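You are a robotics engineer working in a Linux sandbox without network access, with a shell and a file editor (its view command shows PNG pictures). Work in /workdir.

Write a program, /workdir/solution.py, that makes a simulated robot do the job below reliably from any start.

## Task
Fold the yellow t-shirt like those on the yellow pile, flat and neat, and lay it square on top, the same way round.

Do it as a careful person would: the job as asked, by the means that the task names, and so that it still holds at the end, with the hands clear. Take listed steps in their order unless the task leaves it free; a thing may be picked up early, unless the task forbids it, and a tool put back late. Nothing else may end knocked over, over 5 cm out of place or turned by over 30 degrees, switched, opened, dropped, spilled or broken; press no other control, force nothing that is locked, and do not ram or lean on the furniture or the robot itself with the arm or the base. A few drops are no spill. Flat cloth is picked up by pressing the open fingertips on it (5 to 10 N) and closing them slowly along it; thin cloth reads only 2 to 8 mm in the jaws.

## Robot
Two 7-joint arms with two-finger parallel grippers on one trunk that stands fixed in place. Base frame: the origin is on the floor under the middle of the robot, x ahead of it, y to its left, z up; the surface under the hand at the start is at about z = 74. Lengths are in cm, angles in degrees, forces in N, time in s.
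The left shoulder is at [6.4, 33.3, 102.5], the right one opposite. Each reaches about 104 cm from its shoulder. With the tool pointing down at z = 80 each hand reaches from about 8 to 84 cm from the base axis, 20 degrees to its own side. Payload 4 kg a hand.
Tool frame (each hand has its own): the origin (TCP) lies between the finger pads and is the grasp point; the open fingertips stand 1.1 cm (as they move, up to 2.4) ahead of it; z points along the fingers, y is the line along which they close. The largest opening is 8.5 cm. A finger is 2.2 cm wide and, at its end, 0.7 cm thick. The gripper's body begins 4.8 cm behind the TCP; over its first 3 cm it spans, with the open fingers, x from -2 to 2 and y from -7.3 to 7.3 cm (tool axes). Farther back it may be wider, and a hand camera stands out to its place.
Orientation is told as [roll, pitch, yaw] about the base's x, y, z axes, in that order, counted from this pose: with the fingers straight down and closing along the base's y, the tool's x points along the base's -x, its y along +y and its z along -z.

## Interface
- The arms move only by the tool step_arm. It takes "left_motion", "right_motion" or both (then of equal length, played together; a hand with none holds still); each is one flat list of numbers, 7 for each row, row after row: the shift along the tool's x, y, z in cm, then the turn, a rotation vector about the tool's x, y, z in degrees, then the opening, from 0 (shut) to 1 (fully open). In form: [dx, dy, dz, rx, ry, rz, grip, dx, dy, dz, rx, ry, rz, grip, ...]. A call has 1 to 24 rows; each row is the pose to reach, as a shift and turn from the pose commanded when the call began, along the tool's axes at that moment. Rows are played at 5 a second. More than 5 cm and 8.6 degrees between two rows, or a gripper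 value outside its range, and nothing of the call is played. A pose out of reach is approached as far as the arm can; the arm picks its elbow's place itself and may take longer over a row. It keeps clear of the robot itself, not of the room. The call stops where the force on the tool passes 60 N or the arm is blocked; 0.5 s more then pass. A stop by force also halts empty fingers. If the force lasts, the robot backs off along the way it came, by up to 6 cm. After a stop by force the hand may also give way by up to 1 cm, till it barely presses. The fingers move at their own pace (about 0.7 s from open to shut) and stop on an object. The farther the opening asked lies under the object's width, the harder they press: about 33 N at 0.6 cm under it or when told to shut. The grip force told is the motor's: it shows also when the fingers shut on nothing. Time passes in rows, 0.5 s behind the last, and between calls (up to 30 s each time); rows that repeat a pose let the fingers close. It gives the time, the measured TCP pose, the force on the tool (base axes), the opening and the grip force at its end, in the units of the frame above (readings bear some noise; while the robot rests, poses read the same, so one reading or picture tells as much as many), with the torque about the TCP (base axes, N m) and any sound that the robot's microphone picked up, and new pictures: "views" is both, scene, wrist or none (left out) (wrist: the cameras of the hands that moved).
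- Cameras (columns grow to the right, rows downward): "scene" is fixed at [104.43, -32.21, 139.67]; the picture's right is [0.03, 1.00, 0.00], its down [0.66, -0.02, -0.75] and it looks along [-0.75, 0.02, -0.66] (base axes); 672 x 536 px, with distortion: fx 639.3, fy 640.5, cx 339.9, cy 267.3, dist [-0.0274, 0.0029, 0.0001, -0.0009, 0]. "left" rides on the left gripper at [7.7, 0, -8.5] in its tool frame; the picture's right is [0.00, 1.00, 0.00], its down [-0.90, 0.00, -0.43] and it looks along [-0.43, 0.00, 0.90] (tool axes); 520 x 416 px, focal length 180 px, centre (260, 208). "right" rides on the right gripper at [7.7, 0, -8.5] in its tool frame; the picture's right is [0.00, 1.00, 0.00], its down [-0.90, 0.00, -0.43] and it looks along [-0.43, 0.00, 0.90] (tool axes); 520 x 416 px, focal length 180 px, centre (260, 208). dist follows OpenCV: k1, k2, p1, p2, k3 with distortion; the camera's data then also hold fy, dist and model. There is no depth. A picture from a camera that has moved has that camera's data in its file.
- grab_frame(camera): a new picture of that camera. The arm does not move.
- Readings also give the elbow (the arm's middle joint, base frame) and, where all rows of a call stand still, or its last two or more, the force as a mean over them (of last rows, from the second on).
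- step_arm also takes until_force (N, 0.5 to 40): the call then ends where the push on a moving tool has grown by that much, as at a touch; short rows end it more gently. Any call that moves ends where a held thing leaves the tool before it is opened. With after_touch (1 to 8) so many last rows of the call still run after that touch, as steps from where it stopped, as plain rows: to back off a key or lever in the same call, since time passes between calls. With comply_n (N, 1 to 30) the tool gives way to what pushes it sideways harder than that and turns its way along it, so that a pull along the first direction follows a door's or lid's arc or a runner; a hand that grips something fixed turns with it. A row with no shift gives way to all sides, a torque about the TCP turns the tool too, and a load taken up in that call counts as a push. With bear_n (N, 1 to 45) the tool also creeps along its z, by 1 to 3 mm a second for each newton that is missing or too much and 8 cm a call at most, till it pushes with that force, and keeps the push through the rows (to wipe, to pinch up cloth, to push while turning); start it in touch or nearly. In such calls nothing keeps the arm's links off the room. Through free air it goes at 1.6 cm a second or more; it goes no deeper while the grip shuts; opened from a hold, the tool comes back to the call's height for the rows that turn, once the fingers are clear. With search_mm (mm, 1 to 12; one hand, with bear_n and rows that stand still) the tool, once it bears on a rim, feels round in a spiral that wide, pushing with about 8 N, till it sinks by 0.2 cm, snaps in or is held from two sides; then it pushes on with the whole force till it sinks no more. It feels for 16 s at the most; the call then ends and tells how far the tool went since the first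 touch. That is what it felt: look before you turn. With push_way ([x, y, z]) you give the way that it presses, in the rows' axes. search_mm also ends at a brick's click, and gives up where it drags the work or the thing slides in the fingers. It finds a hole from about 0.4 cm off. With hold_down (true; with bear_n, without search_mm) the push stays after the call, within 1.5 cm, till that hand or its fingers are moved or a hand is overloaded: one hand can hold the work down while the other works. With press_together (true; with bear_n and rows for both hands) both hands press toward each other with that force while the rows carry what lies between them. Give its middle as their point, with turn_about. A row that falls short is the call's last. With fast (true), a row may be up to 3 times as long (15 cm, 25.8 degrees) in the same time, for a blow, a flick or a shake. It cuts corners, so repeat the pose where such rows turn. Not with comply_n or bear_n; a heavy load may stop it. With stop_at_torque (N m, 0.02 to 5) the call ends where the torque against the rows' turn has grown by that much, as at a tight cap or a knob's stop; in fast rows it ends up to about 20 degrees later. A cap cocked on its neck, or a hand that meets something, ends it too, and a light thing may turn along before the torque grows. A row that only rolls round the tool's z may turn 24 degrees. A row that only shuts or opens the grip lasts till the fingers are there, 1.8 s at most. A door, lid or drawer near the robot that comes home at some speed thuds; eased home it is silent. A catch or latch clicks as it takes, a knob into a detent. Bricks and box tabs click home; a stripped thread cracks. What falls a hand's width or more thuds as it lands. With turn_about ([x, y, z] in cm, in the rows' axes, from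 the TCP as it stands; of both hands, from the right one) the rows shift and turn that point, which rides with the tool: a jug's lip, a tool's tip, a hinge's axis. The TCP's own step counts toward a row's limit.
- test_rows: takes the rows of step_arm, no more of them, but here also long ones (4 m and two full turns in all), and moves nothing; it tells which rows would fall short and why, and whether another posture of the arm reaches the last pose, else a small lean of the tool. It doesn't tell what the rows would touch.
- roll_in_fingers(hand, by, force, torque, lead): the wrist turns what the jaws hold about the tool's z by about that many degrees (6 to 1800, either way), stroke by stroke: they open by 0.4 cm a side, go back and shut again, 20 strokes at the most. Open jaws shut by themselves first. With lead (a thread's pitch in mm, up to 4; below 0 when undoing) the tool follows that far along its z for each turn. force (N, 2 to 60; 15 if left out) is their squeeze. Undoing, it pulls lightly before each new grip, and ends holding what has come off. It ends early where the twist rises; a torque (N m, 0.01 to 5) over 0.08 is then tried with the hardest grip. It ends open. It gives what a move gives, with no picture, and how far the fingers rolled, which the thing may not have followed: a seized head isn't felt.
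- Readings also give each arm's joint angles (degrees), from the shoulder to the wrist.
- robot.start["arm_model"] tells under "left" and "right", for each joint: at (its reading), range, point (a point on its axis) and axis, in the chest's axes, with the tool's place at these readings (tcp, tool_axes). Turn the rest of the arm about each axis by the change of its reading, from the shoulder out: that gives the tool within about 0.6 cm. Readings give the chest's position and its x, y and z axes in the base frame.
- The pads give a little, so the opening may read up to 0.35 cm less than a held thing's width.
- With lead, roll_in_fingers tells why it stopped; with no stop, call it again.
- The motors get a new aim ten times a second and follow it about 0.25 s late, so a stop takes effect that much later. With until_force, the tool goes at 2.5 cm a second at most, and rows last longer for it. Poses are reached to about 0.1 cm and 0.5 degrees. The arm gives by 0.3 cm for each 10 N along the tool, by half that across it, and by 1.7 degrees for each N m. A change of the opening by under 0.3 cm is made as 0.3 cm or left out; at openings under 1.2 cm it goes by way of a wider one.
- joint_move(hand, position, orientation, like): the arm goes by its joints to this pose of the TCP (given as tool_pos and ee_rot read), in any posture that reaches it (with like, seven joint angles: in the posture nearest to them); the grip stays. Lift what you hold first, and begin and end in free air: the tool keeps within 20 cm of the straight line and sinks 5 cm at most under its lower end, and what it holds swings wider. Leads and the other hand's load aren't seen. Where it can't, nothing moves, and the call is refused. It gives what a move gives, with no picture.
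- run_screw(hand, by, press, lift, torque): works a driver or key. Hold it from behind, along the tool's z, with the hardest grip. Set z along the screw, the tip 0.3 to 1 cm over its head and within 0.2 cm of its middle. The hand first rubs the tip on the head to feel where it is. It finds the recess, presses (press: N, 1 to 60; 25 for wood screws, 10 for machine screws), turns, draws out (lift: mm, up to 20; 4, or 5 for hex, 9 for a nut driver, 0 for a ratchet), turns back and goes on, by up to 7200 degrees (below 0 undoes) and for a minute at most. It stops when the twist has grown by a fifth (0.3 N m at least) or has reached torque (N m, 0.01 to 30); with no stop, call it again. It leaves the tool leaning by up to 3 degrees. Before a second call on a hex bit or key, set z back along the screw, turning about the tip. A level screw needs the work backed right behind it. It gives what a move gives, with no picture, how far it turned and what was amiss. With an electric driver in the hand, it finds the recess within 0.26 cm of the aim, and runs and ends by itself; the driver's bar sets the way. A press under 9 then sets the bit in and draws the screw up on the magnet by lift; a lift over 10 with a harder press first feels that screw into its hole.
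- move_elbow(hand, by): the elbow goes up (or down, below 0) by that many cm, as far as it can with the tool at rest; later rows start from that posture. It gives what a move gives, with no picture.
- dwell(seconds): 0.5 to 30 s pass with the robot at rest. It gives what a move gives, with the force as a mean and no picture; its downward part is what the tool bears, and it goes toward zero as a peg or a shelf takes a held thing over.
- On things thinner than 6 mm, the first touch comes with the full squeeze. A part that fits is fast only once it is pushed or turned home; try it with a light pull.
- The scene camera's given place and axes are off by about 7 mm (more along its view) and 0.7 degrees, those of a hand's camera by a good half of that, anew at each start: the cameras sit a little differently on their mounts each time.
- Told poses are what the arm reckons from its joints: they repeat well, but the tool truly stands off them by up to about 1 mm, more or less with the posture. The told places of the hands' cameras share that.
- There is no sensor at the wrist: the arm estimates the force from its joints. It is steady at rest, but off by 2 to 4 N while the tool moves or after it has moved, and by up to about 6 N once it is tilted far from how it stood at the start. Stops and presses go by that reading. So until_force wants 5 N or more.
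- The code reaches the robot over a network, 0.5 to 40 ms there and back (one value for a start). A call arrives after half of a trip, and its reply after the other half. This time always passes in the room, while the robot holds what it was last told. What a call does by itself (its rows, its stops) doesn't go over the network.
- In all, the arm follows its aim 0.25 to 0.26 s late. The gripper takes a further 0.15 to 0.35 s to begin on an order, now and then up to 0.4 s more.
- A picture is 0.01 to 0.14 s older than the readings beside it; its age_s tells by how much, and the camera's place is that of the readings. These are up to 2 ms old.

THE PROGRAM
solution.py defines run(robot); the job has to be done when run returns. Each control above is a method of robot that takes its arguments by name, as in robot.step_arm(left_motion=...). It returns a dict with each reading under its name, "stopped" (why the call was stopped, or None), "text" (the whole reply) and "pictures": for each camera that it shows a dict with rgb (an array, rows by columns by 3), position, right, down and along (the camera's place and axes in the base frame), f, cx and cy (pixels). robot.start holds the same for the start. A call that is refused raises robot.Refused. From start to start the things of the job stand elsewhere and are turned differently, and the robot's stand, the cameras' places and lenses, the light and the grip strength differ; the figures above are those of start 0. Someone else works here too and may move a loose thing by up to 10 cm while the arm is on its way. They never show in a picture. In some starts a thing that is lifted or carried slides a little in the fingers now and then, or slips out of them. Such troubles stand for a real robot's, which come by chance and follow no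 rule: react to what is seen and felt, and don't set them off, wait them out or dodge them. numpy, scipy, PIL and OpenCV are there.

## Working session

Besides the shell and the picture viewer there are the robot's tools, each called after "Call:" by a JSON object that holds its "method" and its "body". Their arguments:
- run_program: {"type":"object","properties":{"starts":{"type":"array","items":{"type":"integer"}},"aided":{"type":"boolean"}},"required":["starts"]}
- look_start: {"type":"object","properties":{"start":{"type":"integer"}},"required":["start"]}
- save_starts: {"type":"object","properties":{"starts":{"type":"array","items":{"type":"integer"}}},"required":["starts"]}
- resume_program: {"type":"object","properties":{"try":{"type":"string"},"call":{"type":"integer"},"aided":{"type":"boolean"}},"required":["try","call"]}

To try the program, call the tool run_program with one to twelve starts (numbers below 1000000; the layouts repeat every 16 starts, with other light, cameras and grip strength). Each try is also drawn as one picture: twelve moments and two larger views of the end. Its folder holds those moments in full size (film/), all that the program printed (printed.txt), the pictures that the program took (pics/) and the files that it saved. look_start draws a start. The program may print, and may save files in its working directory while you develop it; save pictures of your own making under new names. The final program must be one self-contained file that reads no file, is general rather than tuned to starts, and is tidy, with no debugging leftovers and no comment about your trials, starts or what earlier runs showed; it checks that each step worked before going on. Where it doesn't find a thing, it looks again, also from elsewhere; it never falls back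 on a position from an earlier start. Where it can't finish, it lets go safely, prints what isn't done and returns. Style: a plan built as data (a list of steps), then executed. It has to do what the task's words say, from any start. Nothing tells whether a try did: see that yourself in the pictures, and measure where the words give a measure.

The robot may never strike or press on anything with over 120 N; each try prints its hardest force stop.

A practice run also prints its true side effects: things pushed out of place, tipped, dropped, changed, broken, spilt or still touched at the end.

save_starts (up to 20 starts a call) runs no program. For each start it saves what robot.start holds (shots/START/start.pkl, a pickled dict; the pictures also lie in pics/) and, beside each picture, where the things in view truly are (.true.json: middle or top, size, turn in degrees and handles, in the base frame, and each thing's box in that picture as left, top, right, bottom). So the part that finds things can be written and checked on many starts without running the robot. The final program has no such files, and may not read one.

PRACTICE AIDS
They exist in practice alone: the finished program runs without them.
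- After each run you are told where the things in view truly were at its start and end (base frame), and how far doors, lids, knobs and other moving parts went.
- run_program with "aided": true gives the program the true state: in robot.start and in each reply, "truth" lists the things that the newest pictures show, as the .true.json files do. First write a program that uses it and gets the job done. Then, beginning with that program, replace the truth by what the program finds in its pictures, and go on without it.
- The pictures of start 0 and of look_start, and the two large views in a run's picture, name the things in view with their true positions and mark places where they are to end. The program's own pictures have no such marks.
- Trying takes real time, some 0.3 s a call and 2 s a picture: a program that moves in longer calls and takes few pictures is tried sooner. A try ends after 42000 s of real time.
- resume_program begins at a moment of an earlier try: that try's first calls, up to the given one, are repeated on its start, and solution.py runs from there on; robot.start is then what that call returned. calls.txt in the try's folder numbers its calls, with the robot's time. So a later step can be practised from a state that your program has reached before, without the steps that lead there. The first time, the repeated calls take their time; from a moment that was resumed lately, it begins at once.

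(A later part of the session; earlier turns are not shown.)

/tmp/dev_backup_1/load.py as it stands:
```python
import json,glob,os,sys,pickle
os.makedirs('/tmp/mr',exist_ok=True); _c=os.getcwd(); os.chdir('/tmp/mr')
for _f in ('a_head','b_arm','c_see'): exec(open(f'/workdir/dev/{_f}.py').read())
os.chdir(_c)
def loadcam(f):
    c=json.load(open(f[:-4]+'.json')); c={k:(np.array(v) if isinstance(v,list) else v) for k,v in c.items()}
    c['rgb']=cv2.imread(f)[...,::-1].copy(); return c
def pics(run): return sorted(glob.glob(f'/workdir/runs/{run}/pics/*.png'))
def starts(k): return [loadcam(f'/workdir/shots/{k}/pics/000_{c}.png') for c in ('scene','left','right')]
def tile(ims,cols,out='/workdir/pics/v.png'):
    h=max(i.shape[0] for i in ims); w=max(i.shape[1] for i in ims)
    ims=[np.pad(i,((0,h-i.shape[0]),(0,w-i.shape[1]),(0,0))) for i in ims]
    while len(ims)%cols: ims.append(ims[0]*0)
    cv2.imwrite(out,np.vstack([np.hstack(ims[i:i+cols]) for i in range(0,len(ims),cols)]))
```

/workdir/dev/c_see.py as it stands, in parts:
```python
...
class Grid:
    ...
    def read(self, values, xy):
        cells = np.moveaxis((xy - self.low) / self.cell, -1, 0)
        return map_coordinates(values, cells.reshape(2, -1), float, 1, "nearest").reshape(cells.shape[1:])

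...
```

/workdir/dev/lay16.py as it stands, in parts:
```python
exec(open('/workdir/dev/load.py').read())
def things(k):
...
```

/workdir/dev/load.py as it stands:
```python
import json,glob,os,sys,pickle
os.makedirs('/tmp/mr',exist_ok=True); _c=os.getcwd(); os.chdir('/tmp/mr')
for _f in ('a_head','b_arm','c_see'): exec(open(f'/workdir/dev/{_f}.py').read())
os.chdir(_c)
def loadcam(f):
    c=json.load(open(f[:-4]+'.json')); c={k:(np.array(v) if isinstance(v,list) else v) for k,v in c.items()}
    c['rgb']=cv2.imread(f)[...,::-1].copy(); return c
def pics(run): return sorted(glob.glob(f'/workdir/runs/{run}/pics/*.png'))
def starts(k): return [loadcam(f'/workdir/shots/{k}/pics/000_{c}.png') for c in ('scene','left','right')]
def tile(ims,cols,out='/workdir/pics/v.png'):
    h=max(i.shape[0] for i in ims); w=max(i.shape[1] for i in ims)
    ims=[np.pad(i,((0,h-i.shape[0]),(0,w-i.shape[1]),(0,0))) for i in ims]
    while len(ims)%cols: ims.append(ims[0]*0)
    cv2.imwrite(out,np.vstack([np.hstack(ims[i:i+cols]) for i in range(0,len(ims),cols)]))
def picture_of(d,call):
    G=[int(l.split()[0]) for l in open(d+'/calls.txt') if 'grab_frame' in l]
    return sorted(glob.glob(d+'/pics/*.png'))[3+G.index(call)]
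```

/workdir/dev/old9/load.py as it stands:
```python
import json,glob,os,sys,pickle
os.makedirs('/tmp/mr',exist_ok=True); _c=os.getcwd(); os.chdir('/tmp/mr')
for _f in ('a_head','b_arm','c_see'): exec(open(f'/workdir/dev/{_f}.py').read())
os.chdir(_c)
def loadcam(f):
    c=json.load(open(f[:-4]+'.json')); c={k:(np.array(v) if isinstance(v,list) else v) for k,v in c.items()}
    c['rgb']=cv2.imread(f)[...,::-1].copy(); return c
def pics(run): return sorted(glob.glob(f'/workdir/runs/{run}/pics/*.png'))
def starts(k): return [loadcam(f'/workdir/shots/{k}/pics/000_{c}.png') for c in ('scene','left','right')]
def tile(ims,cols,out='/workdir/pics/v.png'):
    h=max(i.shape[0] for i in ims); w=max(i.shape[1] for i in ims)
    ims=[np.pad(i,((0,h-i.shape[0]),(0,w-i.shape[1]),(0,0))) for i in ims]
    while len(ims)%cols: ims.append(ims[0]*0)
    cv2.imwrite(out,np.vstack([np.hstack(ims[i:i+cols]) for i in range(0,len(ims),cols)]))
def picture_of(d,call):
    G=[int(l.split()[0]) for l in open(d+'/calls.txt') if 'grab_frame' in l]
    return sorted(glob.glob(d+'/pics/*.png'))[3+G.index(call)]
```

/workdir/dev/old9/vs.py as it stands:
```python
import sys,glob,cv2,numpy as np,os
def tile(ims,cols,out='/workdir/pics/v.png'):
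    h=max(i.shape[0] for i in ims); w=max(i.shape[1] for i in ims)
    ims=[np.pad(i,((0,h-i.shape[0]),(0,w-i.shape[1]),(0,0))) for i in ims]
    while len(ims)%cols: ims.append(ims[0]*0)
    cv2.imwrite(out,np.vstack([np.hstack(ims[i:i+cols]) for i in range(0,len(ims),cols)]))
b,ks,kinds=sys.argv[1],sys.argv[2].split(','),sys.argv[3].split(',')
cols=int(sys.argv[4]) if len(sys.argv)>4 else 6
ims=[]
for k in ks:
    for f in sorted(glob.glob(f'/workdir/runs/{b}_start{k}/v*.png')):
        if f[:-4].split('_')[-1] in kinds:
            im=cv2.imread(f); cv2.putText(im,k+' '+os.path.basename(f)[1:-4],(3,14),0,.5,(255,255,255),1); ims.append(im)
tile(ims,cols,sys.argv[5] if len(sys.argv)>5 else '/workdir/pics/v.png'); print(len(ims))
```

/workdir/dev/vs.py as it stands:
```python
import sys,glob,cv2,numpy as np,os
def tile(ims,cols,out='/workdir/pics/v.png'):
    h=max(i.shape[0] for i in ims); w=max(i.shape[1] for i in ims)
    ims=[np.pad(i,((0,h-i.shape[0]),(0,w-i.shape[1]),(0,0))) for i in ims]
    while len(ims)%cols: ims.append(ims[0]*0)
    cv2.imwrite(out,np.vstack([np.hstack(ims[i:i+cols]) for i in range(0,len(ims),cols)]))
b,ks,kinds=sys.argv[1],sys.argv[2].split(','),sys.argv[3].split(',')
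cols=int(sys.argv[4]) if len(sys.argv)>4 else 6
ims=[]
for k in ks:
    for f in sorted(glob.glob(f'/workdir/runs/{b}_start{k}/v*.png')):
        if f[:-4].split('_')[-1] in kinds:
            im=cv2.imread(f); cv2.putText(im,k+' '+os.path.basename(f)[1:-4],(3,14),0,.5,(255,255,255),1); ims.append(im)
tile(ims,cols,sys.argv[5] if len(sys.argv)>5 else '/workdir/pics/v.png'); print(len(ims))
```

Call:
{"method": "run_program", "body": {"starts": [16,17,18,19,21,22,24,25,26,29,30,31], "aided": true}}

```text
start 16: the program ran to its end; ended at 270 s after 116 calls; force stops 0; side effects: none; picture: runs/009_start16/film.png
truly, at the start (base frame, cm): yellow t-shirt middle [66.6, -37.1, 76.6], its own corners (two of the hem, then the upper outer ends) [[67.6, -38.7, 74.1], [68.5, -32.0, 74.1], [69.0, -27.9, 74.5], [67.3, -47.0, 74.1]], the middle of its top edge [73.7, -28.0, 74.1], 24% lying open; folded yellow t-shirt middle [43.2, -55.8, 79.2], turned -153.0 degrees; folded yellow t-shirt middle [43.3, -56.9, 77.1], turned -152.0 degrees; folded yellow t-shirt middle [43.6, -56.0, 75.0], turned -155.0 degrees
truly, at the end (base frame, cm): yellow t-shirt middle [69.4, -24.1, 75.8], its own corners (two of the hem, then the upper outer ends) [[75.3, -14.4, 75.7], [82.7, -20.7, 74.2], [85.8, -19.6, 75.7], [60.5, -28.8, 76.2]], the middle of its top edge [65.0, -22.4, 77.7], 33% lying open; folded yellow t-shirt middle [43.3, -55.8, 79.2], turned -153.0 degrees; folded yellow t-shirt middle [43.3, -56.9, 77.1], turned -152.0 degrees; folded yellow t-shirt middle [43.6, -56.0, 75.0], turned -155.0 degrees
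Could not fold the shirt in half: the halves do not lie neatly on each other.
Could not spread the shirt face up: the cloth has slipped from the fingers.
Not done: draw the shirt out; open the shirt out; lay the shirt by its hem; spread the shirt face up; fold the shirt in half; bring the pile in reach of both hands; take the halved shirt; fold the shirt's sides onto the pile; check the shirt on the pile.

start 17: the program ran to its end; ended at 300 s after 130 calls; force stops 0; side effects: none; picture: runs/009_start17/film.png
truly, at the start (base frame, cm): yellow t-shirt middle [66.6, -35.8, 76.6], its own corners (two of the hem, then the upper outer ends) [[67.6, -37.4, 74.1], [68.5, -30.8, 74.1], [69.1, -26.6, 74.5], [67.1, -45.7, 74.1]], the middle of its top edge [73.8, -26.8, 74.1], 24% lying open; folded yellow t-shirt middle [42.7, -72.1, 79.2], turned -145.0 degrees; folded yellow t-shirt middle [42.7, -73.5, 77.1], turned -144.0 degrees; folded yellow t-shirt middle [42.7, -72.6, 75.0], turned -146.0 degrees
truly, at the end (base frame, cm): yellow t-shirt middle [69.0, -33.1, 74.8], its own corners (two of the hem, then the upper outer ends) [[43.1, -40.1, 74.5], [64.6, -49.6, 74.2], [87.2, -36.8, 74.1], [59.9, -20.4, 75.4]], the middle of its top edge [80.6, -17.5, 74.2], 76% lying open; folded yellow t-shirt middle [44.3, -71.0, 79.2], turned -134.0 degrees; folded yellow t-shirt middle [45.1, -71.7, 77.1], turned -134.0 degrees; folded yellow t-shirt middle [44.7, -70.6, 75.0], turned -137.0 degrees
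Could not spread the shirt face up: the shirt does not come to lie flat.
Not done: pick up the shirt; draw the shirt out; open the shirt out; lay the shirt by its hem; spread the shirt face up; fold the shirt in half; bring the pile in reach of both hands; take the halved shirt; fold the shirt's sides onto the pile; check the shirt on the pile.

start 18: the program ran to its end; ended at 106 s after 67 calls; force stops 0; side effects: wj pile was pushed out of place; wj tee is still touched; picture: runs/009_start18/film.png
truly, at the start (base frame, cm): yellow t-shirt middle [59.9, -32.5, 76.6], its own corners (two of the hem, then the upper outer ends) [[61.1, -34.0, 74.1], [61.3, -27.3, 74.1], [61.4, -23.1, 74.5], [61.4, -42.3, 74.1]], the middle of its top edge [66.1, -22.9, 74.1], 24% lying open; folded yellow t-shirt middle [42.4, -68.7, 79.2], turned -168.0 degrees; folded yellow t-shirt middle [42.5, -69.3, 77.1], turned -167.0 degrees; folded yellow t-shirt middle [42.9, -68.6, 75.0], turned -170.0 degrees
truly, at the end (base frame, cm): yellow t-shirt middle [47.6, -54.5, 86.5], its own corners (two of the hem, then the upper outer ends) [[53.8, -37.7, 75.8], [52.3, -46.2, 74.4], [41.7, -54.3, 88.2], [48.2, -60.1, 81.1]], the middle of its top edge [47.2, -59.5, 106.4], 20% lying open; folded yellow t-shirt middle [37.6, -56.7, 79.2], turned -169.0 degrees; folded yellow t-shirt middle [37.8, -57.2, 77.1], turned -168.0 degrees; folded yellow t-shirt middle [38.4, -57.1, 75.0], turned -171.0 degrees
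Could not open the shirt out: an arm fell short.
Could not draw the shirt out: an arm fell short.
Could not draw the shirt out: an arm fell short.
Could not draw the shirt out: an arm fell short.
Could not draw the shirt out: an arm fell short.
Could not draw the shirt out: an arm fell short.
Could not draw the shirt out: an arm fell short.
Not done: draw the shirt out; open the shirt out; lay the shirt by its hem; spread the shirt face up; fold the shirt in half; bring the pile in reach of both hands; take the halved shirt; fold the shirt's sides onto the pile; check the shirt on the pile; put the pile back.

start 19: the program ran to its end; ended at 123 s after 67 calls; force stops 0; side effects: wj pile was pushed out of place; wj tee is still touched; picture: runs/009_start19/film.png
truly, at the start (base frame, cm): yellow t-shirt middle [63.3, -42.4, 76.6], its own corners (two of the hem, then the upper outer ends) [[64.6, -43.8, 74.1], [64.2, -37.1, 74.1], [63.9, -32.9, 74.5], [65.8, -52.0, 74.1]], the middle of its top edge [68.6, -32.2, 74.1], 24% lying open; folded yellow t-shirt middle [50.3, -70.9, 79.2], turned -141.0 degrees; folded yellow t-shirt middle [50.5, -72.1, 77.1], turned -140.0 degrees; folded yellow t-shirt middle [50.3, -71.4, 75.0], turned -143.0 degrees
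truly, at the end (base frame, cm): yellow t-shirt middle [47.2, -55.1, 87.2], its own corners (two of the hem, then the upper outer ends) [[53.1, -38.0, 74.2], [46.8, -47.2, 74.2], [40.5, -63.1, 88.3], [46.1, -64.2, 83.0]], the middle of its top edge [46.6, -58.1, 107.4], 23% lying open; folded yellow t-shirt middle [37.1, -59.6, 79.2], turned -140.0 degrees; folded yellow t-shirt middle [37.5, -60.6, 77.1], turned -139.0 degrees; folded yellow t-shirt middle [37.9, -60.3, 75.0], turned -143.0 degrees
Could not open the shirt out: an arm fell short.
Could not draw the shirt out: an arm fell short.
Could not draw the shirt out: an arm fell short.
Could not draw the shirt out: an arm fell short.
Could not draw the shirt out: an arm fell short.
Could not draw the shirt out: an arm fell short.
Could not draw the shirt out: an arm fell short.
Not done: draw the shirt out; open the shirt out; lay the shirt by its hem; spread the shirt face up; fold the shirt in half; bring the pile in reach of both hands; take the halved shirt; fold the shirt's sides onto the pile; check the shirt on the pile; put the pile back.

start 21: the program ran to its end; ended at 310 s after 145 calls; force stops 0; side effects: none; picture: runs/009_start21/film.png
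truly, at the start (base frame, cm): yellow t-shirt middle [60.1, -48.2, 76.6], its own corners (two of the hem, then the upper outer ends) [[60.2, -50.1, 74.1], [64.3, -44.9, 74.1], [66.9, -41.6, 74.5], [55.5, -57.0, 74.1]], the middle of its top edge [70.9, -44.1, 74.1], 24% lying open; folded yellow t-shirt middle [41.3, -68.4, 79.2], turned -108.0 degrees; folded yellow t-shirt middle [41.8, -69.2, 77.1], turned -107.0 degrees; folded yellow t-shirt middle [41.4, -68.5, 75.0], turned -109.0 degrees
truly, at the end (base frame, cm): yellow t-shirt middle [67.7, -48.7, 75.0], its own corners (two of the hem, then the upper outer ends) [[61.4, -63.2, 74.2], [48.4, -45.3, 74.2], [65.7, -65.3, 74.2], [83.4, -45.7, 74.1]], the middle of its top edge [82.2, -46.4, 76.6], 46% lying open; folded yellow t-shirt middle [41.1, -68.4, 79.2], turned -101.0 degrees; folded yellow t-shirt middle [41.5, -69.0, 77.1], turned -101.0 degrees; folded yellow t-shirt middle [40.9, -68.7, 75.0], turned -103.0 degrees
Could not lay the shirt by its hem: stopped in row 7 (left hand): the held thing left the tool; the commanded pose is now the measured one.
Could not open the shirt out: an arm fell short.
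Could not spread the shirt face up: the shirt does not come to lie flat.
Not done: pick up the shirt; draw the shirt out; open the shirt out; lay the shirt by its hem; spread the shirt face up; fold the shirt in half; bring the pile in reach of both hands; take the halved shirt; fold the shirt's sides onto the pile; check the shirt on the pile.

start 22: the program ran to its end; ended at 237 s after 119 calls; force stops 0; side effects: none; picture: runs/009_start22/film.png
truly, at the start (base frame, cm): yellow t-shirt middle [64.0, -38.3, 76.6], its own corners (two of the hem, then the upper outer ends) [[64.7, -40.1, 74.1], [66.7, -33.7, 74.1], [67.8, -29.6, 74.5], [63.0, -48.2, 74.1]], the middle of its top edge [72.5, -30.5, 74.1], 24% lying open; folded yellow t-shirt middle [51.9, -60.5, 79.2], turned -124.0 degrees; folded yellow t-shirt middle [53.1, -61.0, 77.1], turned -123.0 degrees; folded yellow t-shirt middle [52.9, -60.2, 75.0], turned -126.0 degrees
truly, at the end (base frame, cm): yellow t-shirt middle [52.9, -58.9, 81.8], its own corners (two of the hem, then the upper outer ends) [[65.9, -59.3, 79.7], [63.5, -63.3, 80.7], [52.2, -56.3, 80.3], [51.1, -58.7, 80.9]], the middle of its top edge [60.1, -65.4, 81.9], 27% lying open; folded yellow t-shirt middle [52.7, -60.4, 79.2], turned -122.0 degrees; folded yellow t-shirt middle [54.0, -59.8, 75.0], turned -124.0 degrees
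The shirt lies folded on the pile.

start 24: the program ran to its end; ended at 329 s after 152 calls; force stops 0; side effects: none; picture: runs/009_start24/film.png
truly, at the start (base frame, cm): yellow t-shirt middle [64.9, 20.4, 76.6], its own corners (two of the hem, then the upper outer ends) [[66.7, 19.7, 74.1], [63.6, 25.6, 74.1], [61.7, 29.4, 74.5], [71.0, 12.6, 74.1]], the middle of its top edge [65.6, 31.9, 74.1], 24% lying open; folded yellow t-shirt middle [70.5, -21.8, 79.2], turned -91.0 degrees; folded yellow t-shirt middle [71.6, -22.0, 77.1], turned -90.0 degrees; folded yellow t-shirt middle [70.9, -21.7, 75.0], turned -93.0 degrees
truly, at the end (base frame, cm): yellow t-shirt middle [73.5, -6.4, 75.2], its own corners (two of the hem, then the upper outer ends) [[93.4, -6.3, 74.2], [87.3, -5.2, 74.2], [62.5, 6.1, 74.5], [75.7, -11.7, 74.1]], the middle of its top edge [56.9, -14.3, 74.2], 51% lying open; folded yellow t-shirt middle [73.2, -21.9, 79.2], turned -104.0 degrees; folded yellow t-shirt middle [74.1, -22.8, 77.1], turned -103.0 degrees; folded yellow t-shirt middle [73.4, -22.6, 75.0], turned -103.0 degrees
Could not spread the shirt face up: the shirt does not come to lie flat.
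Could not lay the shirt by its hem: an arm fell short.
Could not spread the shirt face up: the shirt does not come to lie flat.
Not done: pick up the shirt; draw the shirt out; open the shirt out; lay the shirt by its hem; spread the shirt face up; fold the shirt in half; bring the pile in reach of both hands; take the halved shirt; fold the shirt's sides onto the pile; check the shirt on the pile.

start 25: the program ran to its end; ended at 298 s after 141 calls; force stops 0; side effects: none; picture: runs/009_start25/film.png
truly, at the start (base frame, cm): yellow t-shirt middle [66.3, -44.6, 76.6], its own corners (two of the hem, then the upper outer ends) [[66.5, -46.5, 74.1], [70.2, -41.0, 74.1], [72.6, -37.5, 74.5], [62.4, -53.7, 74.1]], the middle of its top edge [76.7, -39.8, 74.1], 24% lying open; folded yellow t-shirt middle [41.1, -84.2, 79.2], turned -134.0 degrees; folded yellow t-shirt middle [41.9, -85.1, 77.1], turned -133.0 degrees; folded yellow t-shirt middle [41.6, -84.3, 75.0], turned -136.0 degrees
truly, at the end (base frame, cm): yellow t-shirt middle [57.7, -38.0, 74.9], its own corners (two of the hem, then the upper outer ends) [[44.1, -47.3, 75.7], [39.6, -37.2, 75.6], [54.8, -30.8, 74.1], [75.8, -50.8, 74.3]], the middle of its top edge [72.1, -26.9, 74.2], 59% lying open; folded yellow t-shirt middle [42.1, -84.2, 79.2], turned -122.0 degrees; folded yellow t-shirt middle [43.1, -84.3, 77.1], turned -122.0 degrees; folded yellow t-shirt middle [42.7, -83.0, 75.0], turned -123.0 degrees
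Could not spread the shirt face up: the cloth has slipped from the fingers.
Could not spread the shirt face up: the shirt does not come to lie flat.
Not done: pick up the shirt; draw the shirt out; open the shirt out; lay the shirt by its hem; spread the shirt face up; fold the shirt in half; bring the pile in reach of both hands; take the halved shirt; fold the shirt's sides onto the pile; check the shirt on the pile.

start 26: the program ran to its end; ended at 307 s after 141 calls; force stops 0; side effects: none; picture: runs/009_start26/film.png
truly, at the start (base frame, cm): yellow t-shirt middle [63.4, -6.5, 76.6], its own corners (two of the hem, then the upper outer ends) [[65.2, -7.0, 74.1], [61.5, -1.5, 74.1], [59.1, 2.0, 74.5], [70.4, -13.5, 74.1]], the middle of its top edge [62.7, 5.0, 74.1], 24% lying open; folded yellow t-shirt middle [67.7, -48.5, 79.2], turned -105.0 degrees; folded yellow t-shirt middle [68.6, -49.4, 77.1], turned -104.0 degrees; folded yellow t-shirt middle [68.1, -48.5, 75.0], turned -106.0 degrees
truly, at the end (base frame, cm): yellow t-shirt middle [74.3, -13.1, 75.1], its own corners (two of the hem, then the upper outer ends) [[87.8, -12.6, 75.0], [81.2, -30.1, 74.2], [57.0, -28.0, 74.3], [76.7, 9.6, 75.2]], the middle of its top edge [74.0, -15.9, 74.7], 50% lying open; folded yellow t-shirt middle [68.0, -48.0, 79.2], turned -107.0 degrees; folded yellow t-shirt middle [68.7, -49.0, 77.1], turned -105.0 degrees; folded yellow t-shirt middle [68.1, -48.6, 75.0], turned -106.0 degrees; returns tray middle [74.0, 47.0, 77.5], turned -86.0 degrees
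Could not fold the shirt in half: the halves do not lie neatly on each other.
Could not spread the shirt face up: the shirt does not come to lie flat.
Could not spread the shirt face up: the shirt does not come to lie flat.
Not done: pick up the shirt; draw the shirt out; open the shirt out; lay the shirt by its hem; spread the shirt face up; fold the shirt in half; bring the pile in reach of both hands; take the halved shirt; fold the shirt's sides onto the pile; check the shirt on the pile.

start 29: the program ran to its end; ended at 250 s after 132 calls; force stops 0; side effects: none; picture: runs/009_start29/film.png
truly, at the start (base frame, cm): yellow t-shirt middle [64.3, -40.3, 76.6], its own corners (two of the hem, then the upper outer ends) [[64.3, -42.2, 74.1], [68.4, -36.9, 74.1], [70.9, -33.5, 74.5], [59.9, -49.2, 74.1]], the middle of its top edge [74.9, -36.0, 74.1], 24% lying open; folded yellow t-shirt middle [46.8, -70.9, 79.2], turned -131.0 degrees; folded yellow t-shirt middle [47.9, -71.6, 77.1], turned -130.0 degrees; folded yellow t-shirt middle [47.6, -70.9, 75.0], turned -132.0 degrees
truly, at the end (base frame, cm): yellow t-shirt middle [46.6, -69.9, 81.7], its own corners (two of the hem, then the upper outer ends) [[61.4, -67.7, 78.9], [53.5, -75.3, 80.4], [48.7, -69.0, 80.3], [47.3, -73.6, 82.0]], the middle of its top edge [54.9, -74.6, 81.2], 28% lying open; folded yellow t-shirt middle [47.5, -70.4, 79.2], turned -124.0 degrees; folded yellow t-shirt middle [48.5, -70.6, 77.1], turned -123.0 degrees; folded yellow t-shirt middle [48.4, -69.9, 75.0], turned -126.0 degrees
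The shirt lies folded on the pile.

start 30: the program ran to its end; ended at 332 s after 151 calls; force stops 0; side effects: none; picture: runs/009_start30/film.png
truly, at the start (base frame, cm): yellow t-shirt middle [58.0, -49.2, 76.6], its own corners (two of the hem, then the upper outer ends) [[58.2, -51.1, 74.1], [62.0, -45.6, 74.1], [64.3, -42.1, 74.5], [54.2, -58.3, 74.1]], the middle of its top edge [68.4, -44.3, 74.1], 24% lying open; folded yellow t-shirt middle [32.3, -78.6, 79.2], turned -107.0 degrees; folded yellow t-shirt middle [32.9, -79.3, 77.1], turned -105.0 degrees; folded yellow t-shirt middle [32.5, -78.7, 75.0], turned -108.0 degrees
truly, at the end (base frame, cm): yellow t-shirt middle [64.2, -43.5, 74.7], its own corners (two of the hem, then the upper outer ends) [[56.0, -22.9, 74.2], [40.5, -41.4, 75.3], [56.6, -65.6, 74.1], [81.8, -30.5, 74.1]], the middle of its top edge [78.6, -52.8, 74.2], 79% lying open; folded yellow t-shirt middle [32.3, -78.6, 79.2], turned -107.0 degrees; folded yellow t-shirt middle [32.9, -79.3, 77.1], turned -105.0 degrees; folded yellow t-shirt middle [32.5, -78.7, 75.0], turned -108.0 degrees
Could not open the shirt out: an arm fell short.
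Could not lay the shirt by its hem: stopped in row 19 (left hand): the held thing left the tool; the commanded pose is now the measured one.
Could not spread the shirt face up: the shirt does not come to lie flat.
Could not spread the shirt face up: the shirt does not come to lie flat.
Not done: pick up the shirt; draw the shirt out; open the shirt out; lay the shirt by its hem; spread the shirt face up; fold the shirt in half; bring the pile in reach of both hands; take the halved shirt; fold the shirt's sides onto the pile; check the shirt on the pile.

start 31: the program ran to its end; ended at 243 s after 122 calls; force stops 0; side effects: none; picture: runs/009_start31/film.png
truly, at the start (base frame, cm): yellow t-shirt middle [75.0, -18.7, 76.6], its own corners (two of the hem, then the upper outer ends) [[76.3, -20.1, 74.1], [76.0, -13.4, 74.1], [75.8, -9.2, 74.5], [77.3, -28.3, 74.1]], the middle of its top edge [80.5, -8.6, 74.1], 24% lying open; folded yellow t-shirt middle [65.9, -53.1, 79.2], turned -166.0 degrees; folded yellow t-shirt middle [66.0, -53.7, 77.1], turned -165.0 degrees; folded yellow t-shirt middle [66.4, -53.0, 75.0], turned -168.0 degrees
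truly, at the end (base frame, cm): yellow t-shirt middle [66.2, -51.9, 82.2], its own corners (two of the hem, then the upper outer ends) [[72.8, -59.3, 80.4], [70.2, -54.9, 81.1], [66.4, -53.3, 80.3], [66.7, -55.9, 82.5]], the middle of its top edge [67.7, -62.4, 80.7], 26% lying open; folded yellow t-shirt middle [65.8, -52.8, 79.2], turned -167.0 degrees; folded yellow t-shirt middle [66.1, -53.3, 77.1], turned -165.0 degrees; folded yellow t-shirt middle [66.0, -52.5, 75.0], turned -166.0 degrees
The shirt lies folded on the pile.
```

```bash
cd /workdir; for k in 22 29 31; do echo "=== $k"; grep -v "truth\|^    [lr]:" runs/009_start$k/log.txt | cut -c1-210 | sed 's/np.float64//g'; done
```

```text
=== 22
start 13 {'half': 22.2, 'outer': 0, 'inner': 4.2, 'step': 0, 'hsweep': 1.5, 'rest': 2.0, 'lsweep': 0.3, 'rsweep': 1.0}
== map the table t=0.0 call 0
== find the pile t=3.3 call 3
   pile candidates [([44.5, -51.8], [21.5, 22.3], (0.84)), ([43.5, -54.5], [18.3, 22.5], (0.15))]
== choose the working place t=13.2 call 9
   PLACES spot [1.0, 23.7] up 85 cost 1.5; pile [33.3, 29.5] up 12 to [37.3, 17.7] own [1.6, -12.3] cost 2.7 lean 24; early 0.0 late 37.9
== clear the working place t=13.2 call 9
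   push [1.6, -12.3] from [65.7, -69.1] roll 0 lean 0
[14] pushed, blocked False t=30.7 
== pick up the shirt t=35.3 call 18
   pinch right at [71.5, -27.5, 74.4] head 5 lean -0 shift 0.0 touch (0.09, 0.6) F -1.3 5.4 width 0.46 t=52.9
== draw the shirt out t=52.9 call 26
   pinch left at [77.6, -19.4, 74.9] head -37 lean 31 shift 0.0 touch (-0.01, 1.5) F -1.5 3.8 width 0.27 t=76.9
== open the shirt out t=76.9 call 36
   tauten 39.1 -> 48.9 taut False F [-1.0, -1.0, 1.4] [3.6, 4.7, -1.6] w 0.3 0.49
   best frame cost 0.8
[40] laid, turn 72 t=90.0 
   corner [-6.5, 4.7] 26.7
   pinch right at [56.4, -39.7, 74.4] head -7 lean -1 shift 0.0 touch (0.07, 0.3) F -2.4 4.6 width 0.19 t=101.4
== lay the shirt by its hem t=101.4 call 49
   tauten 25.3 -> 30.1 taut True F [-1.3, -2.2, -0.2] [1.4, 3.3, -1.8] w 0.27 0.19
[53] laid, turn 70 t=115.2 
== spread the shirt face up t=119.0 call 55
[57] t=122.3 FLAT top 0.67 max 1.4 low 1.45 wrinkles 0.12 area 1278 print 74 at [-0.1, 25.7] middle [0.8, 23.7] turn -4
   next by hem False costs 2.0 -1.6 grips [[-12.6, 36.1], [12.4, 37.9]]
   pinch left at [78.2, -15.7, 74.9] head -54 lean 30 shift 1.3 touch (-0.2, 1.8) F -0.7 3.1 width 0.19 t=136.1
   pinch right at [94.6, -34.5, 74.9] head -11 lean 32 shift 0.5 touch (0.16, -0.4) F -0.4 4.9 width 0.27 t=136.1
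   tauten 25.5 -> 27.9 taut True F [1.0, -0.1, 0.6] [0.2, 2.8, -1.3] w 0.19 0.27
[66] laid, turn -4 t=150.0 
[69] t=155.6 FLAT top 0.28 max 1.0 low 0.38 wrinkles 0.08 area 1413 print 86 at [-0.8, 26.2] middle [-1.8, 24.0] turn -6
== fold the shirt in half t=155.6 call 70
   best frame cost 2.2
   HALVED at [10.8, 30.8] up 60
   pinch left at [64.9, -20.3, 74.6] head -49 lean 14 shift 0.2 touch (-0.01, 0.4) F -0.4 6.5 width 0.34 t=170.2
   pinch right at [80.8, -43.5, 74.5] head -49 lean 10 shift 0.2 touch (0.15, 1.7) F -1.0 3.6 width 0.3 t=170.2
   tauten 28.0 -> 31.5 taut True F [2.9, 0.5, -0.5] [-0.3, 4.2, -1.9] w 0.34 0.3
[78] laid, turn -21 t=178.9 
[81] t=184.3 HALVED near 22.8 far [45.9, 45.4, 45.0, 44.9] sides [15.7, 17.9] crooked 0.07 wrinkles 0.08 print 78
== bring the pile in reach of both hands t=184.3 call 82
== take the halved shirt t=186.6 call 85
[87] t=188.7 HALVED near 22.9 far [46.0, 45.5, 45.2, 45.0] sides [15.8, 17.9] crooked 0.05 wrinkles 0.08 print 78
   pinch left at [57.9, -39.5, 75.3] head -25 lean 40 shift 1.0 touch (-0.08, 2.5) F -0.7 3.5 width 0.49 t=202.6
   pinch right at [73.6, -35.0, 74.7] head 15 lean 10 shift 0.0 touch (-0.04, -0.2) F -2.2 4.4 width 0.27 t=202.6
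== fold the shirt's sides onto the pile t=202.6 call 93
   held at [[-8.8, 26.1], [-8.4, 41.5]] middle 34.2
[97] hanging t=206.9 
[101] zig t=210.6 
[102] laid, turn -46 t=213.5 
== check the shirt on the pile t=216.4 call 105
[107] t=219.1 ON PILE x [-12.1, 9.7] y [-11.3, 11.0] half [9.5, 11.7] print off -0.6 -0.2 wrinkles 0.14 overlap [-0.9, 1.1]
== put the pile back t=219.1 call 109
   push [-1.6, 11.8] from [29.9, -47.6] roll 30 lean 9
[114] pushed, blocked False t=234.5 
END 237.0 []
=== 29
start 7 {'half': 22.1, 'outer': 0.4, 'inner': 3.3, 'step': 0.7, 'hsweep': 1.5, 'rest': 1.6, 'lsweep': 0.3, 'rsweep': 3.0}
== map the table t=0.0 call 0
== find the pile t=2.9 call 3
   pile candidates [([38.8, -63.4], [19.1, 22.7], (0.19))]
== choose the working place t=11.9 call 9
   PLACES spot [5.4, 21.8] up 80 cost 1.2; pile [46.5, 33.0] up 4 to [46.3, 21.2] own [-0.9, -11.8] cost 3.0 lean 34; early 0.0 late 0.5
== clear the working place t=11.9 call 9
   push [-0.9, -11.8] from [58.9, -81.0] roll 0 lean 0
[14] pushed, blocked False t=27.0 
== pick up the shirt t=29.8 call 18
   pinch right at [74.7, -33.1, 74.4] head 0 lean 0 shift 0.0 touch (-0.11, 2.7) F 1.1 6.1 width 0.32 t=46.4
== draw the shirt out t=46.4 call 26
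   pinch left at [67.6, -21.9, 74.7] head -42 lean 20 shift 0.0 touch (0.02, 2.5) F 0.7 6.1 width 0.25 t=64.7
== open the shirt out t=64.7 call 36
   tauten 33.0 -> 44.7 taut False F [-2.0, -2.7, -0.8] [5.0, 2.2, 0.6] w 0.29 0.32
   best frame cost 0.5
[40] laid, turn 55 t=76.9 
   corner [-12.7, 7.2] 26.8
   pinch right at [50.4, -32.7, 74.4] head 1 lean 0 shift 0.0 touch (-0.1, 3.1) F 0.6 8.1 width 0.25 t=95.5
== lay the shirt by its hem t=95.5 call 49
   tauten 26.0 -> 30.5 taut True F [-1.3, 1.1, 1.6] [3.0, 1.8, 0.1] w 0.25 0.25
[53] laid, turn 77 t=108.9 
== spread the shirt face up t=111.9 call 55
[57] t=114.9 FLAT top 0.49 max 1.5 low 0.35 wrinkles 0.29 area 1396 print 73 at [-0.3, 26.2] middle [0.4, 22.5] turn -2
   next by hem False costs 2.0 -1.8 grips [[-13.1, 35.9], [13.0, 38.2]]
   pinch left at [73.2, -16.1, 74.9] head -56 lean 30 shift 1.3 touch (-0.11, 1.5) F 0.3 4.7 width 0.29 t=125.1
   pinch right at [89.9, -36.2, 74.8] head -32 lean 26 shift 1.1 touch (-0.15, 3.0) F 1.1 5.2 width 0.29 t=125.1
   tauten 26.6 -> 30.7 taut True F [4.1, -2.4, -1.2] [-3.1, 4.4, 2.2] w 0.29 0.29
[66] laid, turn -5 t=138.2 
[69] t=143.8 FLAT top 0.28 max 0.6 low 0.39 wrinkles 0.28 area 1439 print 74 at [0.1, 27.2] middle [-2.8, 24.5] turn -1
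   next by hem True costs -2.0 2.2 grips [[-13.3, 2.0], [13.1, 2.0]]
   pinch left at [44.5, -31.3, 74.4] head -55 lean 8 shift 1.3 touch (0.01, 3.2) F -1.0 6.1 width 0.22 t=152.4
   pinch right at [59.5, -52.5, 74.4] head -55 lean 0 shift 1.1 touch (-0.04, 2.1) F 1.3 6.1 width 0.22 t=152.4
   tauten 26.0 -> 31.8 taut True F [2.1, -2.2, -0.3] [-2.8, 3.4, 1.5] w 0.22 0.22
[78] laid, turn 1 t=165.4 
[81] t=171.6 FLAT top 0.25 max 0.7 low 0.41 wrinkles 0.18 area 1409 print 83 at [-0.4, 26.4] middle [-0.2, 22.6] turn -3
== fold the shirt in half t=171.6 call 82
   best frame cost 1.7
   HALVED at [9.6, 23.2] up 25
   pinch left at [61.3, -22.0, 74.5] head -39 lean 12 shift 0.5 touch (-0.07, 1.6) F 0.6 6.2 width 0.29 t=182.1
   pinch right at [76.4, -45.6, 74.4] head -39 lean 2 shift 0.5 touch (-0.11, 1.9) F 0.2 5.4 width 0.32 t=182.1
   tauten 27.7 -> 30.7 taut True F [3.8, -1.6, 0.8] [-1.1, 1.5, 0.4] w 0.29 0.32
[91] laid, turn -54 t=192.4 
[94] t=198.0 HALVED near 22.3 far [44.8, 45.0, 44.2, 41.5] sides [15.8, 17.0] crooked 0.06 wrinkles 0.10 print 79
== bring the pile in reach of both hands t=198.0 call 95
== take the halved shirt t=200.0 call 98
[100] t=202.1 HALVED near 22.2 far [44.7, 45.0, 44.2, 41.4] sides [15.8, 17.0] crooked 0.04 wrinkles 0.11 print 79
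   pinch left at [58.6, -25.1, 75.1] head -18 lean 30 shift 0.0 touch (-0.16, 0.7) F -1.8 4.3 width 0.29 t=215.6
   pinch right at [75.3, -31.0, 74.4] head 73 lean 10 shift 2.9 touch (-0.29, 2.0) F 0.2 6.6 width 0.58 t=215.6
== fold the shirt's sides onto the pile t=215.6 call 106
   held at [[-8.4, 24.7], [-8.1, 39.6]] middle 33.6
[110] hanging t=220.3 
[114] zig t=223.9 
[115] laid, turn -18 t=227.4 
== check the shirt on the pile t=230.1 call 118
[120] t=233.1 ON PILE x [-11.3, 10.2] y [-12.8, 10.5] half [9.5, 11.8] print off -0.1 -0.2 wrinkles 0.50 overlap [-0.0, -0.2]
== put the pile back t=233.1 call 122
   push [0.9, 11.4] from [27.1, -54.2] roll -15 lean 10
[127] pushed, blocked False t=246.9 
END 250.0 []
=== 31
start 0 {'half': 21.9, 'outer': 0.3, 'inner': 2.8, 'step': 0.45, 'hsweep': 0.3, 'rest': 1.6, 'lsweep': 0.3, 'rsweep': 3.0}
== map the table t=0.0 call 0
== find the pile t=3.9 call 3
   pile candidates [([63.0, -39.6], [18.8, 25.0], (0.75)), ([63.3, -42.3], [18.4, 22.7], (0.25))]
== choose the working place t=13.0 call 9
   PLACES spot [1.6, 22.5] up 80 cost 1.2; pile [18.1, 33.9] up -30 to [37.6, 17.2] own [25.3, -4.7] cost 3.7 lean 28; early 0.0 late 56.3
== clear the working place t=13.0 call 9
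   push [25.3, -4.7] from [78.5, -50.5] roll 0 lean 0
[15] pushed, blocked False t=34.4 
== pick up the shirt t=36.9 call 19
   pinch right at [79.1, -6.6, 74.5] head 20 lean 12 shift 0.0 touch (0.12, 1.4) F -0.7 2.9 width 0.23 t=48.6
== draw the shirt out t=48.6 call 27
   pinch left at [79.4, -21.5, 75.0] head -37 lean 36 shift 0.0 touch (0.08, 2.3) F -0.6 5.9 width 0.27 t=71.7
== open the shirt out t=71.7 call 37
   tauten 40.0 -> 48.6 taut False F [-2.6, -2.4, -1.0] [3.6, 5.2, -1.6] w 0.27 0.23
   best frame cost 0.6
[41] laid, turn 66 t=83.3 
   corner [-14.4, 14.8] 22.5
   pinch right at [58.5, -26.4, 75.0] head 7 lean 36 shift 0.0 touch (-0.06, 0.0) F 1.7 9.2 width 0.27 t=104.9
== lay the shirt by its hem t=104.9 call 50
   tauten 20.9 -> 25.8 taut True F [-3.2, -4.4, 0.2] [4.4, 3.9, 0.5] w 0.27 0.27
[54] laid, turn 81 t=119.1 
== spread the shirt face up t=123.2 call 56
[58] t=126.5 FLAT top 0.71 max 1.4 low 1.55 wrinkles 0.12 area 1244 print 85 at [-0.1, 25.2] middle [0.1, 21.8] turn -2
   next by hem False costs 3.0 -1.8 grips [[-12.9, 36.2], [11.2, 38.1]]
   pinch left at [75.2, -16.3, 74.9] head -57 lean 30 shift 1.3 touch (-0.07, 1.2) F 0.3 4.2 width 0.23 t=137.2
   pinch right at [90.1, -35.3, 74.8] head -31 lean 26 shift 0.9 touch (0.05, 1.7) F 0.6 4.6 width 0.23 t=137.2
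   tauten 24.4 -> 27.0 taut True F [2.0, -3.5, 0.1] [1.9, 7.8, 1.7] w 0.23 0.23
[67] laid, turn -5 t=150.0 
[70] t=155.2 FLAT top 0.26 max 0.9 low 0.48 wrinkles 0.10 area 1472 print 84 at [-0.4, 26.4] middle [-1.3, 23.5] turn -5
== fold the shirt in half t=155.2 call 71
   best frame cost 2.7
   HALVED at [0.2, 15.4] up 5
   pinch left at [63.9, -20.3, 74.6] head -36 lean 14 shift 0.7 touch (0.0, 0.0) F -0.1 3.7 width 0.34 t=167.9
   pinch right at [77.8, -44.8, 74.4] head -35 lean 4 shift 0.7 touch (0.08, 2.5) F 0.9 5.3 width 0.46 t=167.9
   tauten 27.5 -> 31.3 taut True F [2.1, -3.8, -1.8] [0.4, 7.5, 2.2] w 0.34 0.46
[80] laid, turn -73 t=178.8 
[83] t=183.8 HALVED near 21.0 far [41.9, 42.1, 43.6, 41.6] sides [15.9, 16.3] crooked 0.10 wrinkles 0.04 print 81
== bring the pile in reach of both hands t=183.8 call 84
== take the halved shirt t=185.2 call 87
[89] t=187.3 HALVED near 21.0 far [41.8, 42.2, 43.6, 41.6] sides [15.9, 16.4] crooked 0.09 wrinkles 0.04 print 83
   pinch left at [65.0, -12.5, 75.0] head -42 lean 20 shift 0.0 touch (-0.07, 0.6) F 0.3 4.3 width 0.3 t=201.2
   pinch right at [77.3, -24.6, 74.4] head 49 lean 6 shift 1.6 touch (0.15, 3.6) F -0.4 5.3 width 0.34 t=201.2
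== fold the shirt's sides onto the pile t=201.2 call 95
   held at [[-8.4, 23.7], [-7.7, 39.3]] middle 32.5
[99] hanging t=206.2 
[103] zig t=209.8 
[104] laid, turn -33 t=212.6 
== check the shirt on the pile t=215.9 call 107
[109] t=219.1 ON PILE x [-11.0, 9.9] y [-12.4, 10.9] half [9.4, 11.8] print off -1.3 0.3 wrinkles 0.29 overlap [-0.9, -0.2]
== put the pile back t=219.1 call 111
   push [-25.2, 2.7] from [28.5, -59.2] roll 0 lean 10
[117] pushed, blocked False t=240.1 
END 242.4 []
```

```bash
cd /workdir; python3 dev/vs.py 009 22,29,31 flat,halved,stacked 6
```

```text
16
```

View /workdir/pics/v.png

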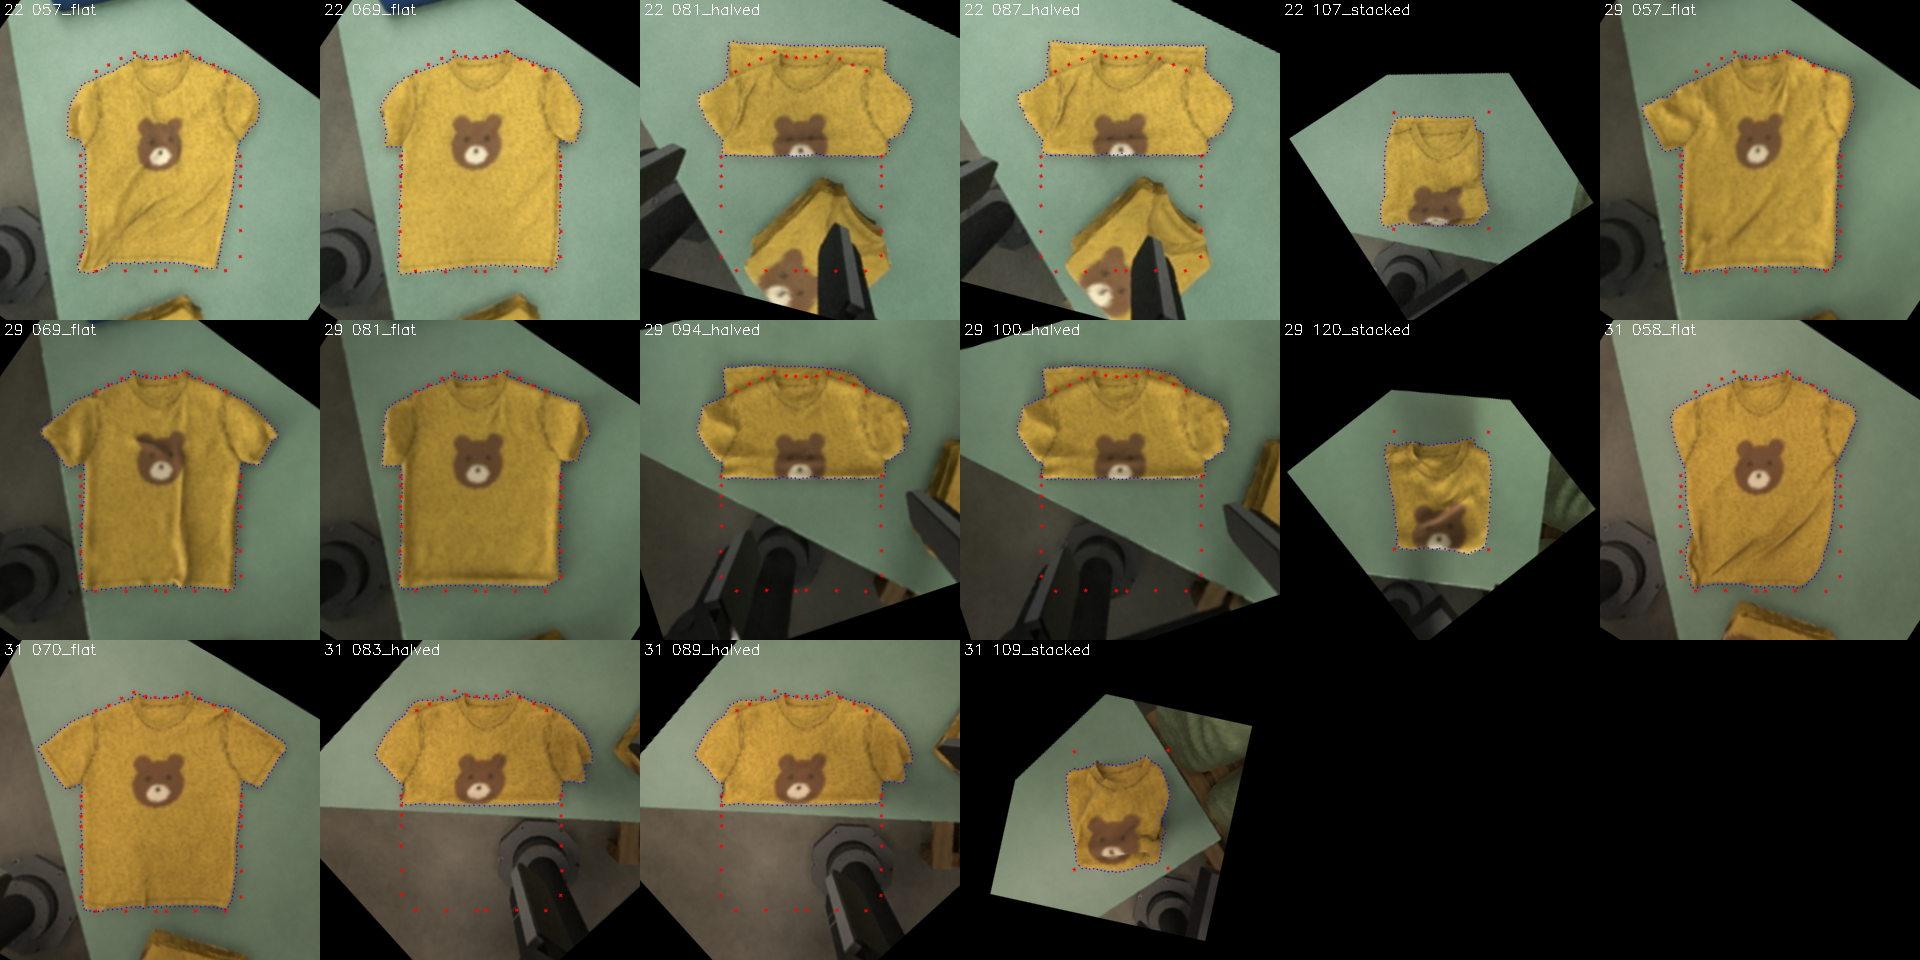

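View /workdir/runs/009_start22/film.png

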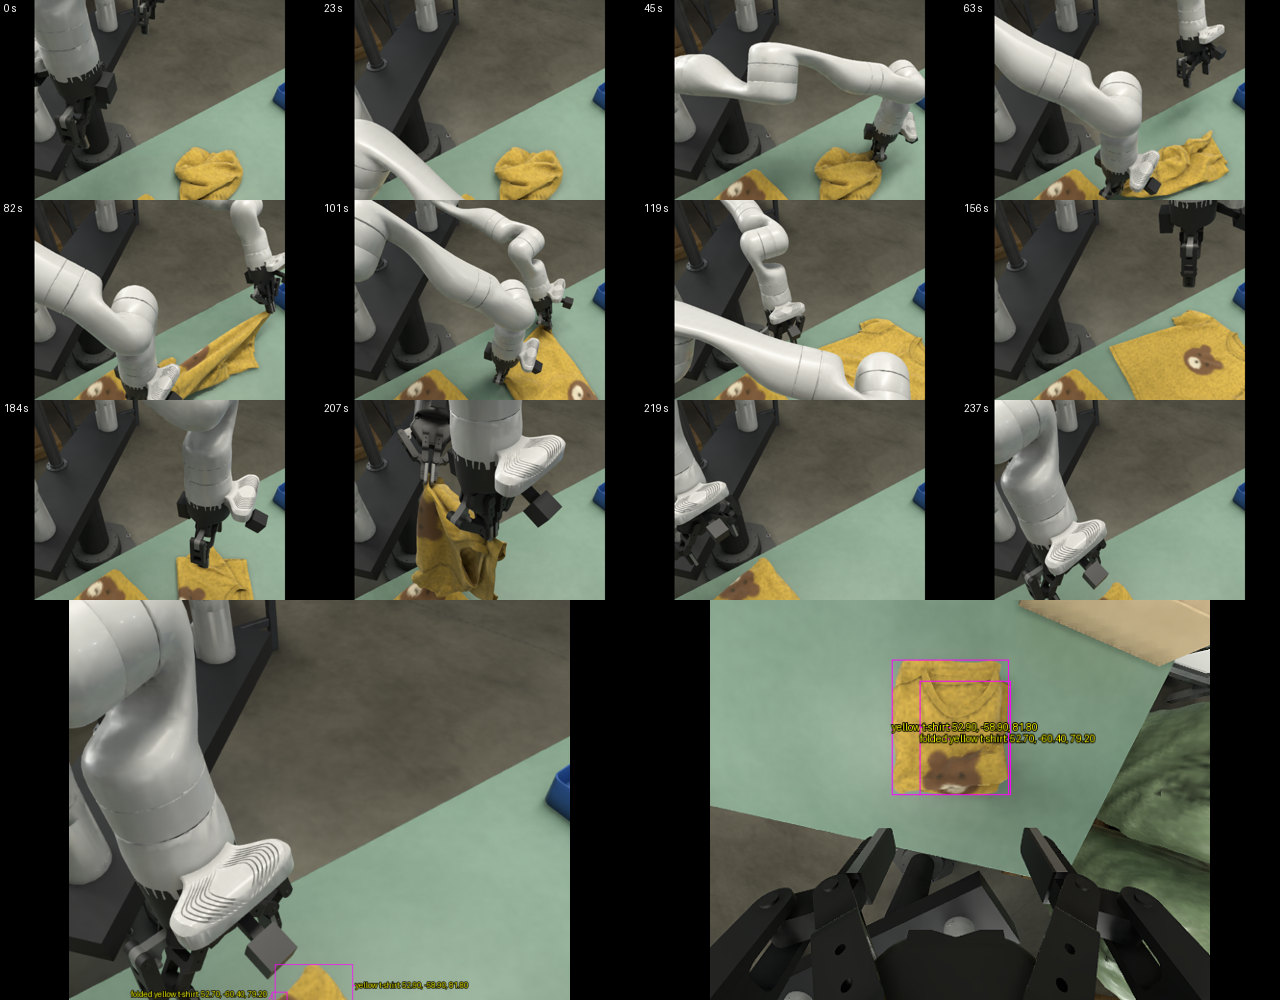

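```bash
cd /workdir; cat > dev/sheet2.py <<'E'
# usage: sheet2.py RUN firstcall lastcall [cols] [cams]  -> pictures taken in that range of calls
exec(open('/workdir/dev/load.py').read())
d='/workdir/runs/'+sys.argv[1]; a,b=int(sys.argv[2]),int(sys.argv[3]); cols=int(sys.argv[4]) if len(sys.argv)>4 else 3
cams=sys.argv[5].split(',') if len(sys.argv)>5 else ['scene','left','right']
G=[int(l.split()[0]) for l in open(d+'/calls.txt') if 'grab_frame' in l]; P=sorted(glob.glob(d+'/pics/*.png'))[3:]
ims=[]
for c,f in zip(G,P):
    if a<=c<=b and f[:-4].split('_')[-1] in cams:
        im=cv2.imread(f); im=cv2.resize(im,(620,496)); cv2.putText(im,f'{c} '+os.path.basename(f),(4,18),0,.6,(255,255,255),2); ims.append(im)
tile(ims,cols); print(len(ims))
E
python3 dev/sheet2.py 009_start22 93 108 3; grep -A1 "ON PILE" runs/009_start{22,29,31}/log.txt | cut -c1-600
```

```text
11
runs/009_start22/log.txt:[107] t=219.1 ON PILE x [-12.1, 9.7] y [-11.3, 11.0] half [9.5, 11.7] print off -0.6 -0.2 wrinkles 0.14 overlap [-0.9, 1.1]
runs/009_start22/log.txt-   truth own [[-7.3, 9.4, 5.9], [-2.7, 9.4, 6.7], [-2.9, -3.9, 6.3], [-0.2, -3.6, 6.9]] neck [[0.8, 7.6, 8.0]] corners [[9.3, -8.6, 9.4], [7.4, 9.7, 6.6], [-10.1, 9.0, 5.1], [-11.4, -11.0, 7.2]] {'centre': [41.4, -53.9, 81.8], 'top_z': 86.1, 'lies_open': 0.26}
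--
runs/009_start29/log.txt:[120] t=233.1 ON PILE x [-11.3, 10.2] y [-12.8, 10.5] half [9.5, 11.8] print off -0.1 -0.2 wrinkles 0.50 overlap [-0.0, -0.2]
runs/009_start29/log.txt-   truth own [[-9.7, 9.2, 5.0], [0.9, 6.8, 6.4], [-1.8, -0.7, 6.3], [2.8, 0.7, 8.0]] neck [[-0.5, 7.5, 7.2]] corners [[8.1, -11.4, 9.0], [6.6, 10.0, 7.4], [-11.7, 8.4, 5.2], [-7.9, -11.0, 8.6]] {'centre': [37.4, -62.5, 81.7], 'top_z': 84.7, 'lies_open': 0.27}
--
runs/009_start31/log.txt:[109] t=219.1 ON PILE x [-11.0, 9.9] y [-12.4, 10.9] half [9.4, 11.8] print off -1.3 0.3 wrinkles 0.29 overlap [-0.9, -0.2]
runs/009_start31/log.txt-   truth own [[-5.3, 7.3, 6.4], [-3.8, 2.4, 7.1], [-0.5, -0.0, 6.3], [-0.2, 2.5, 8.5]] neck [[0.4, 9.1, 6.7]] corners [[8.0, 8.6, 6.9], [-9.7, 8.5, 6.0], [-7.4, -11.4, 7.7], [6.7, -8.7, 8.8]] {'centre': [41.3, -54.9, 82.2], 'top_z': 86.4, 'lies_open': 0.26}
```

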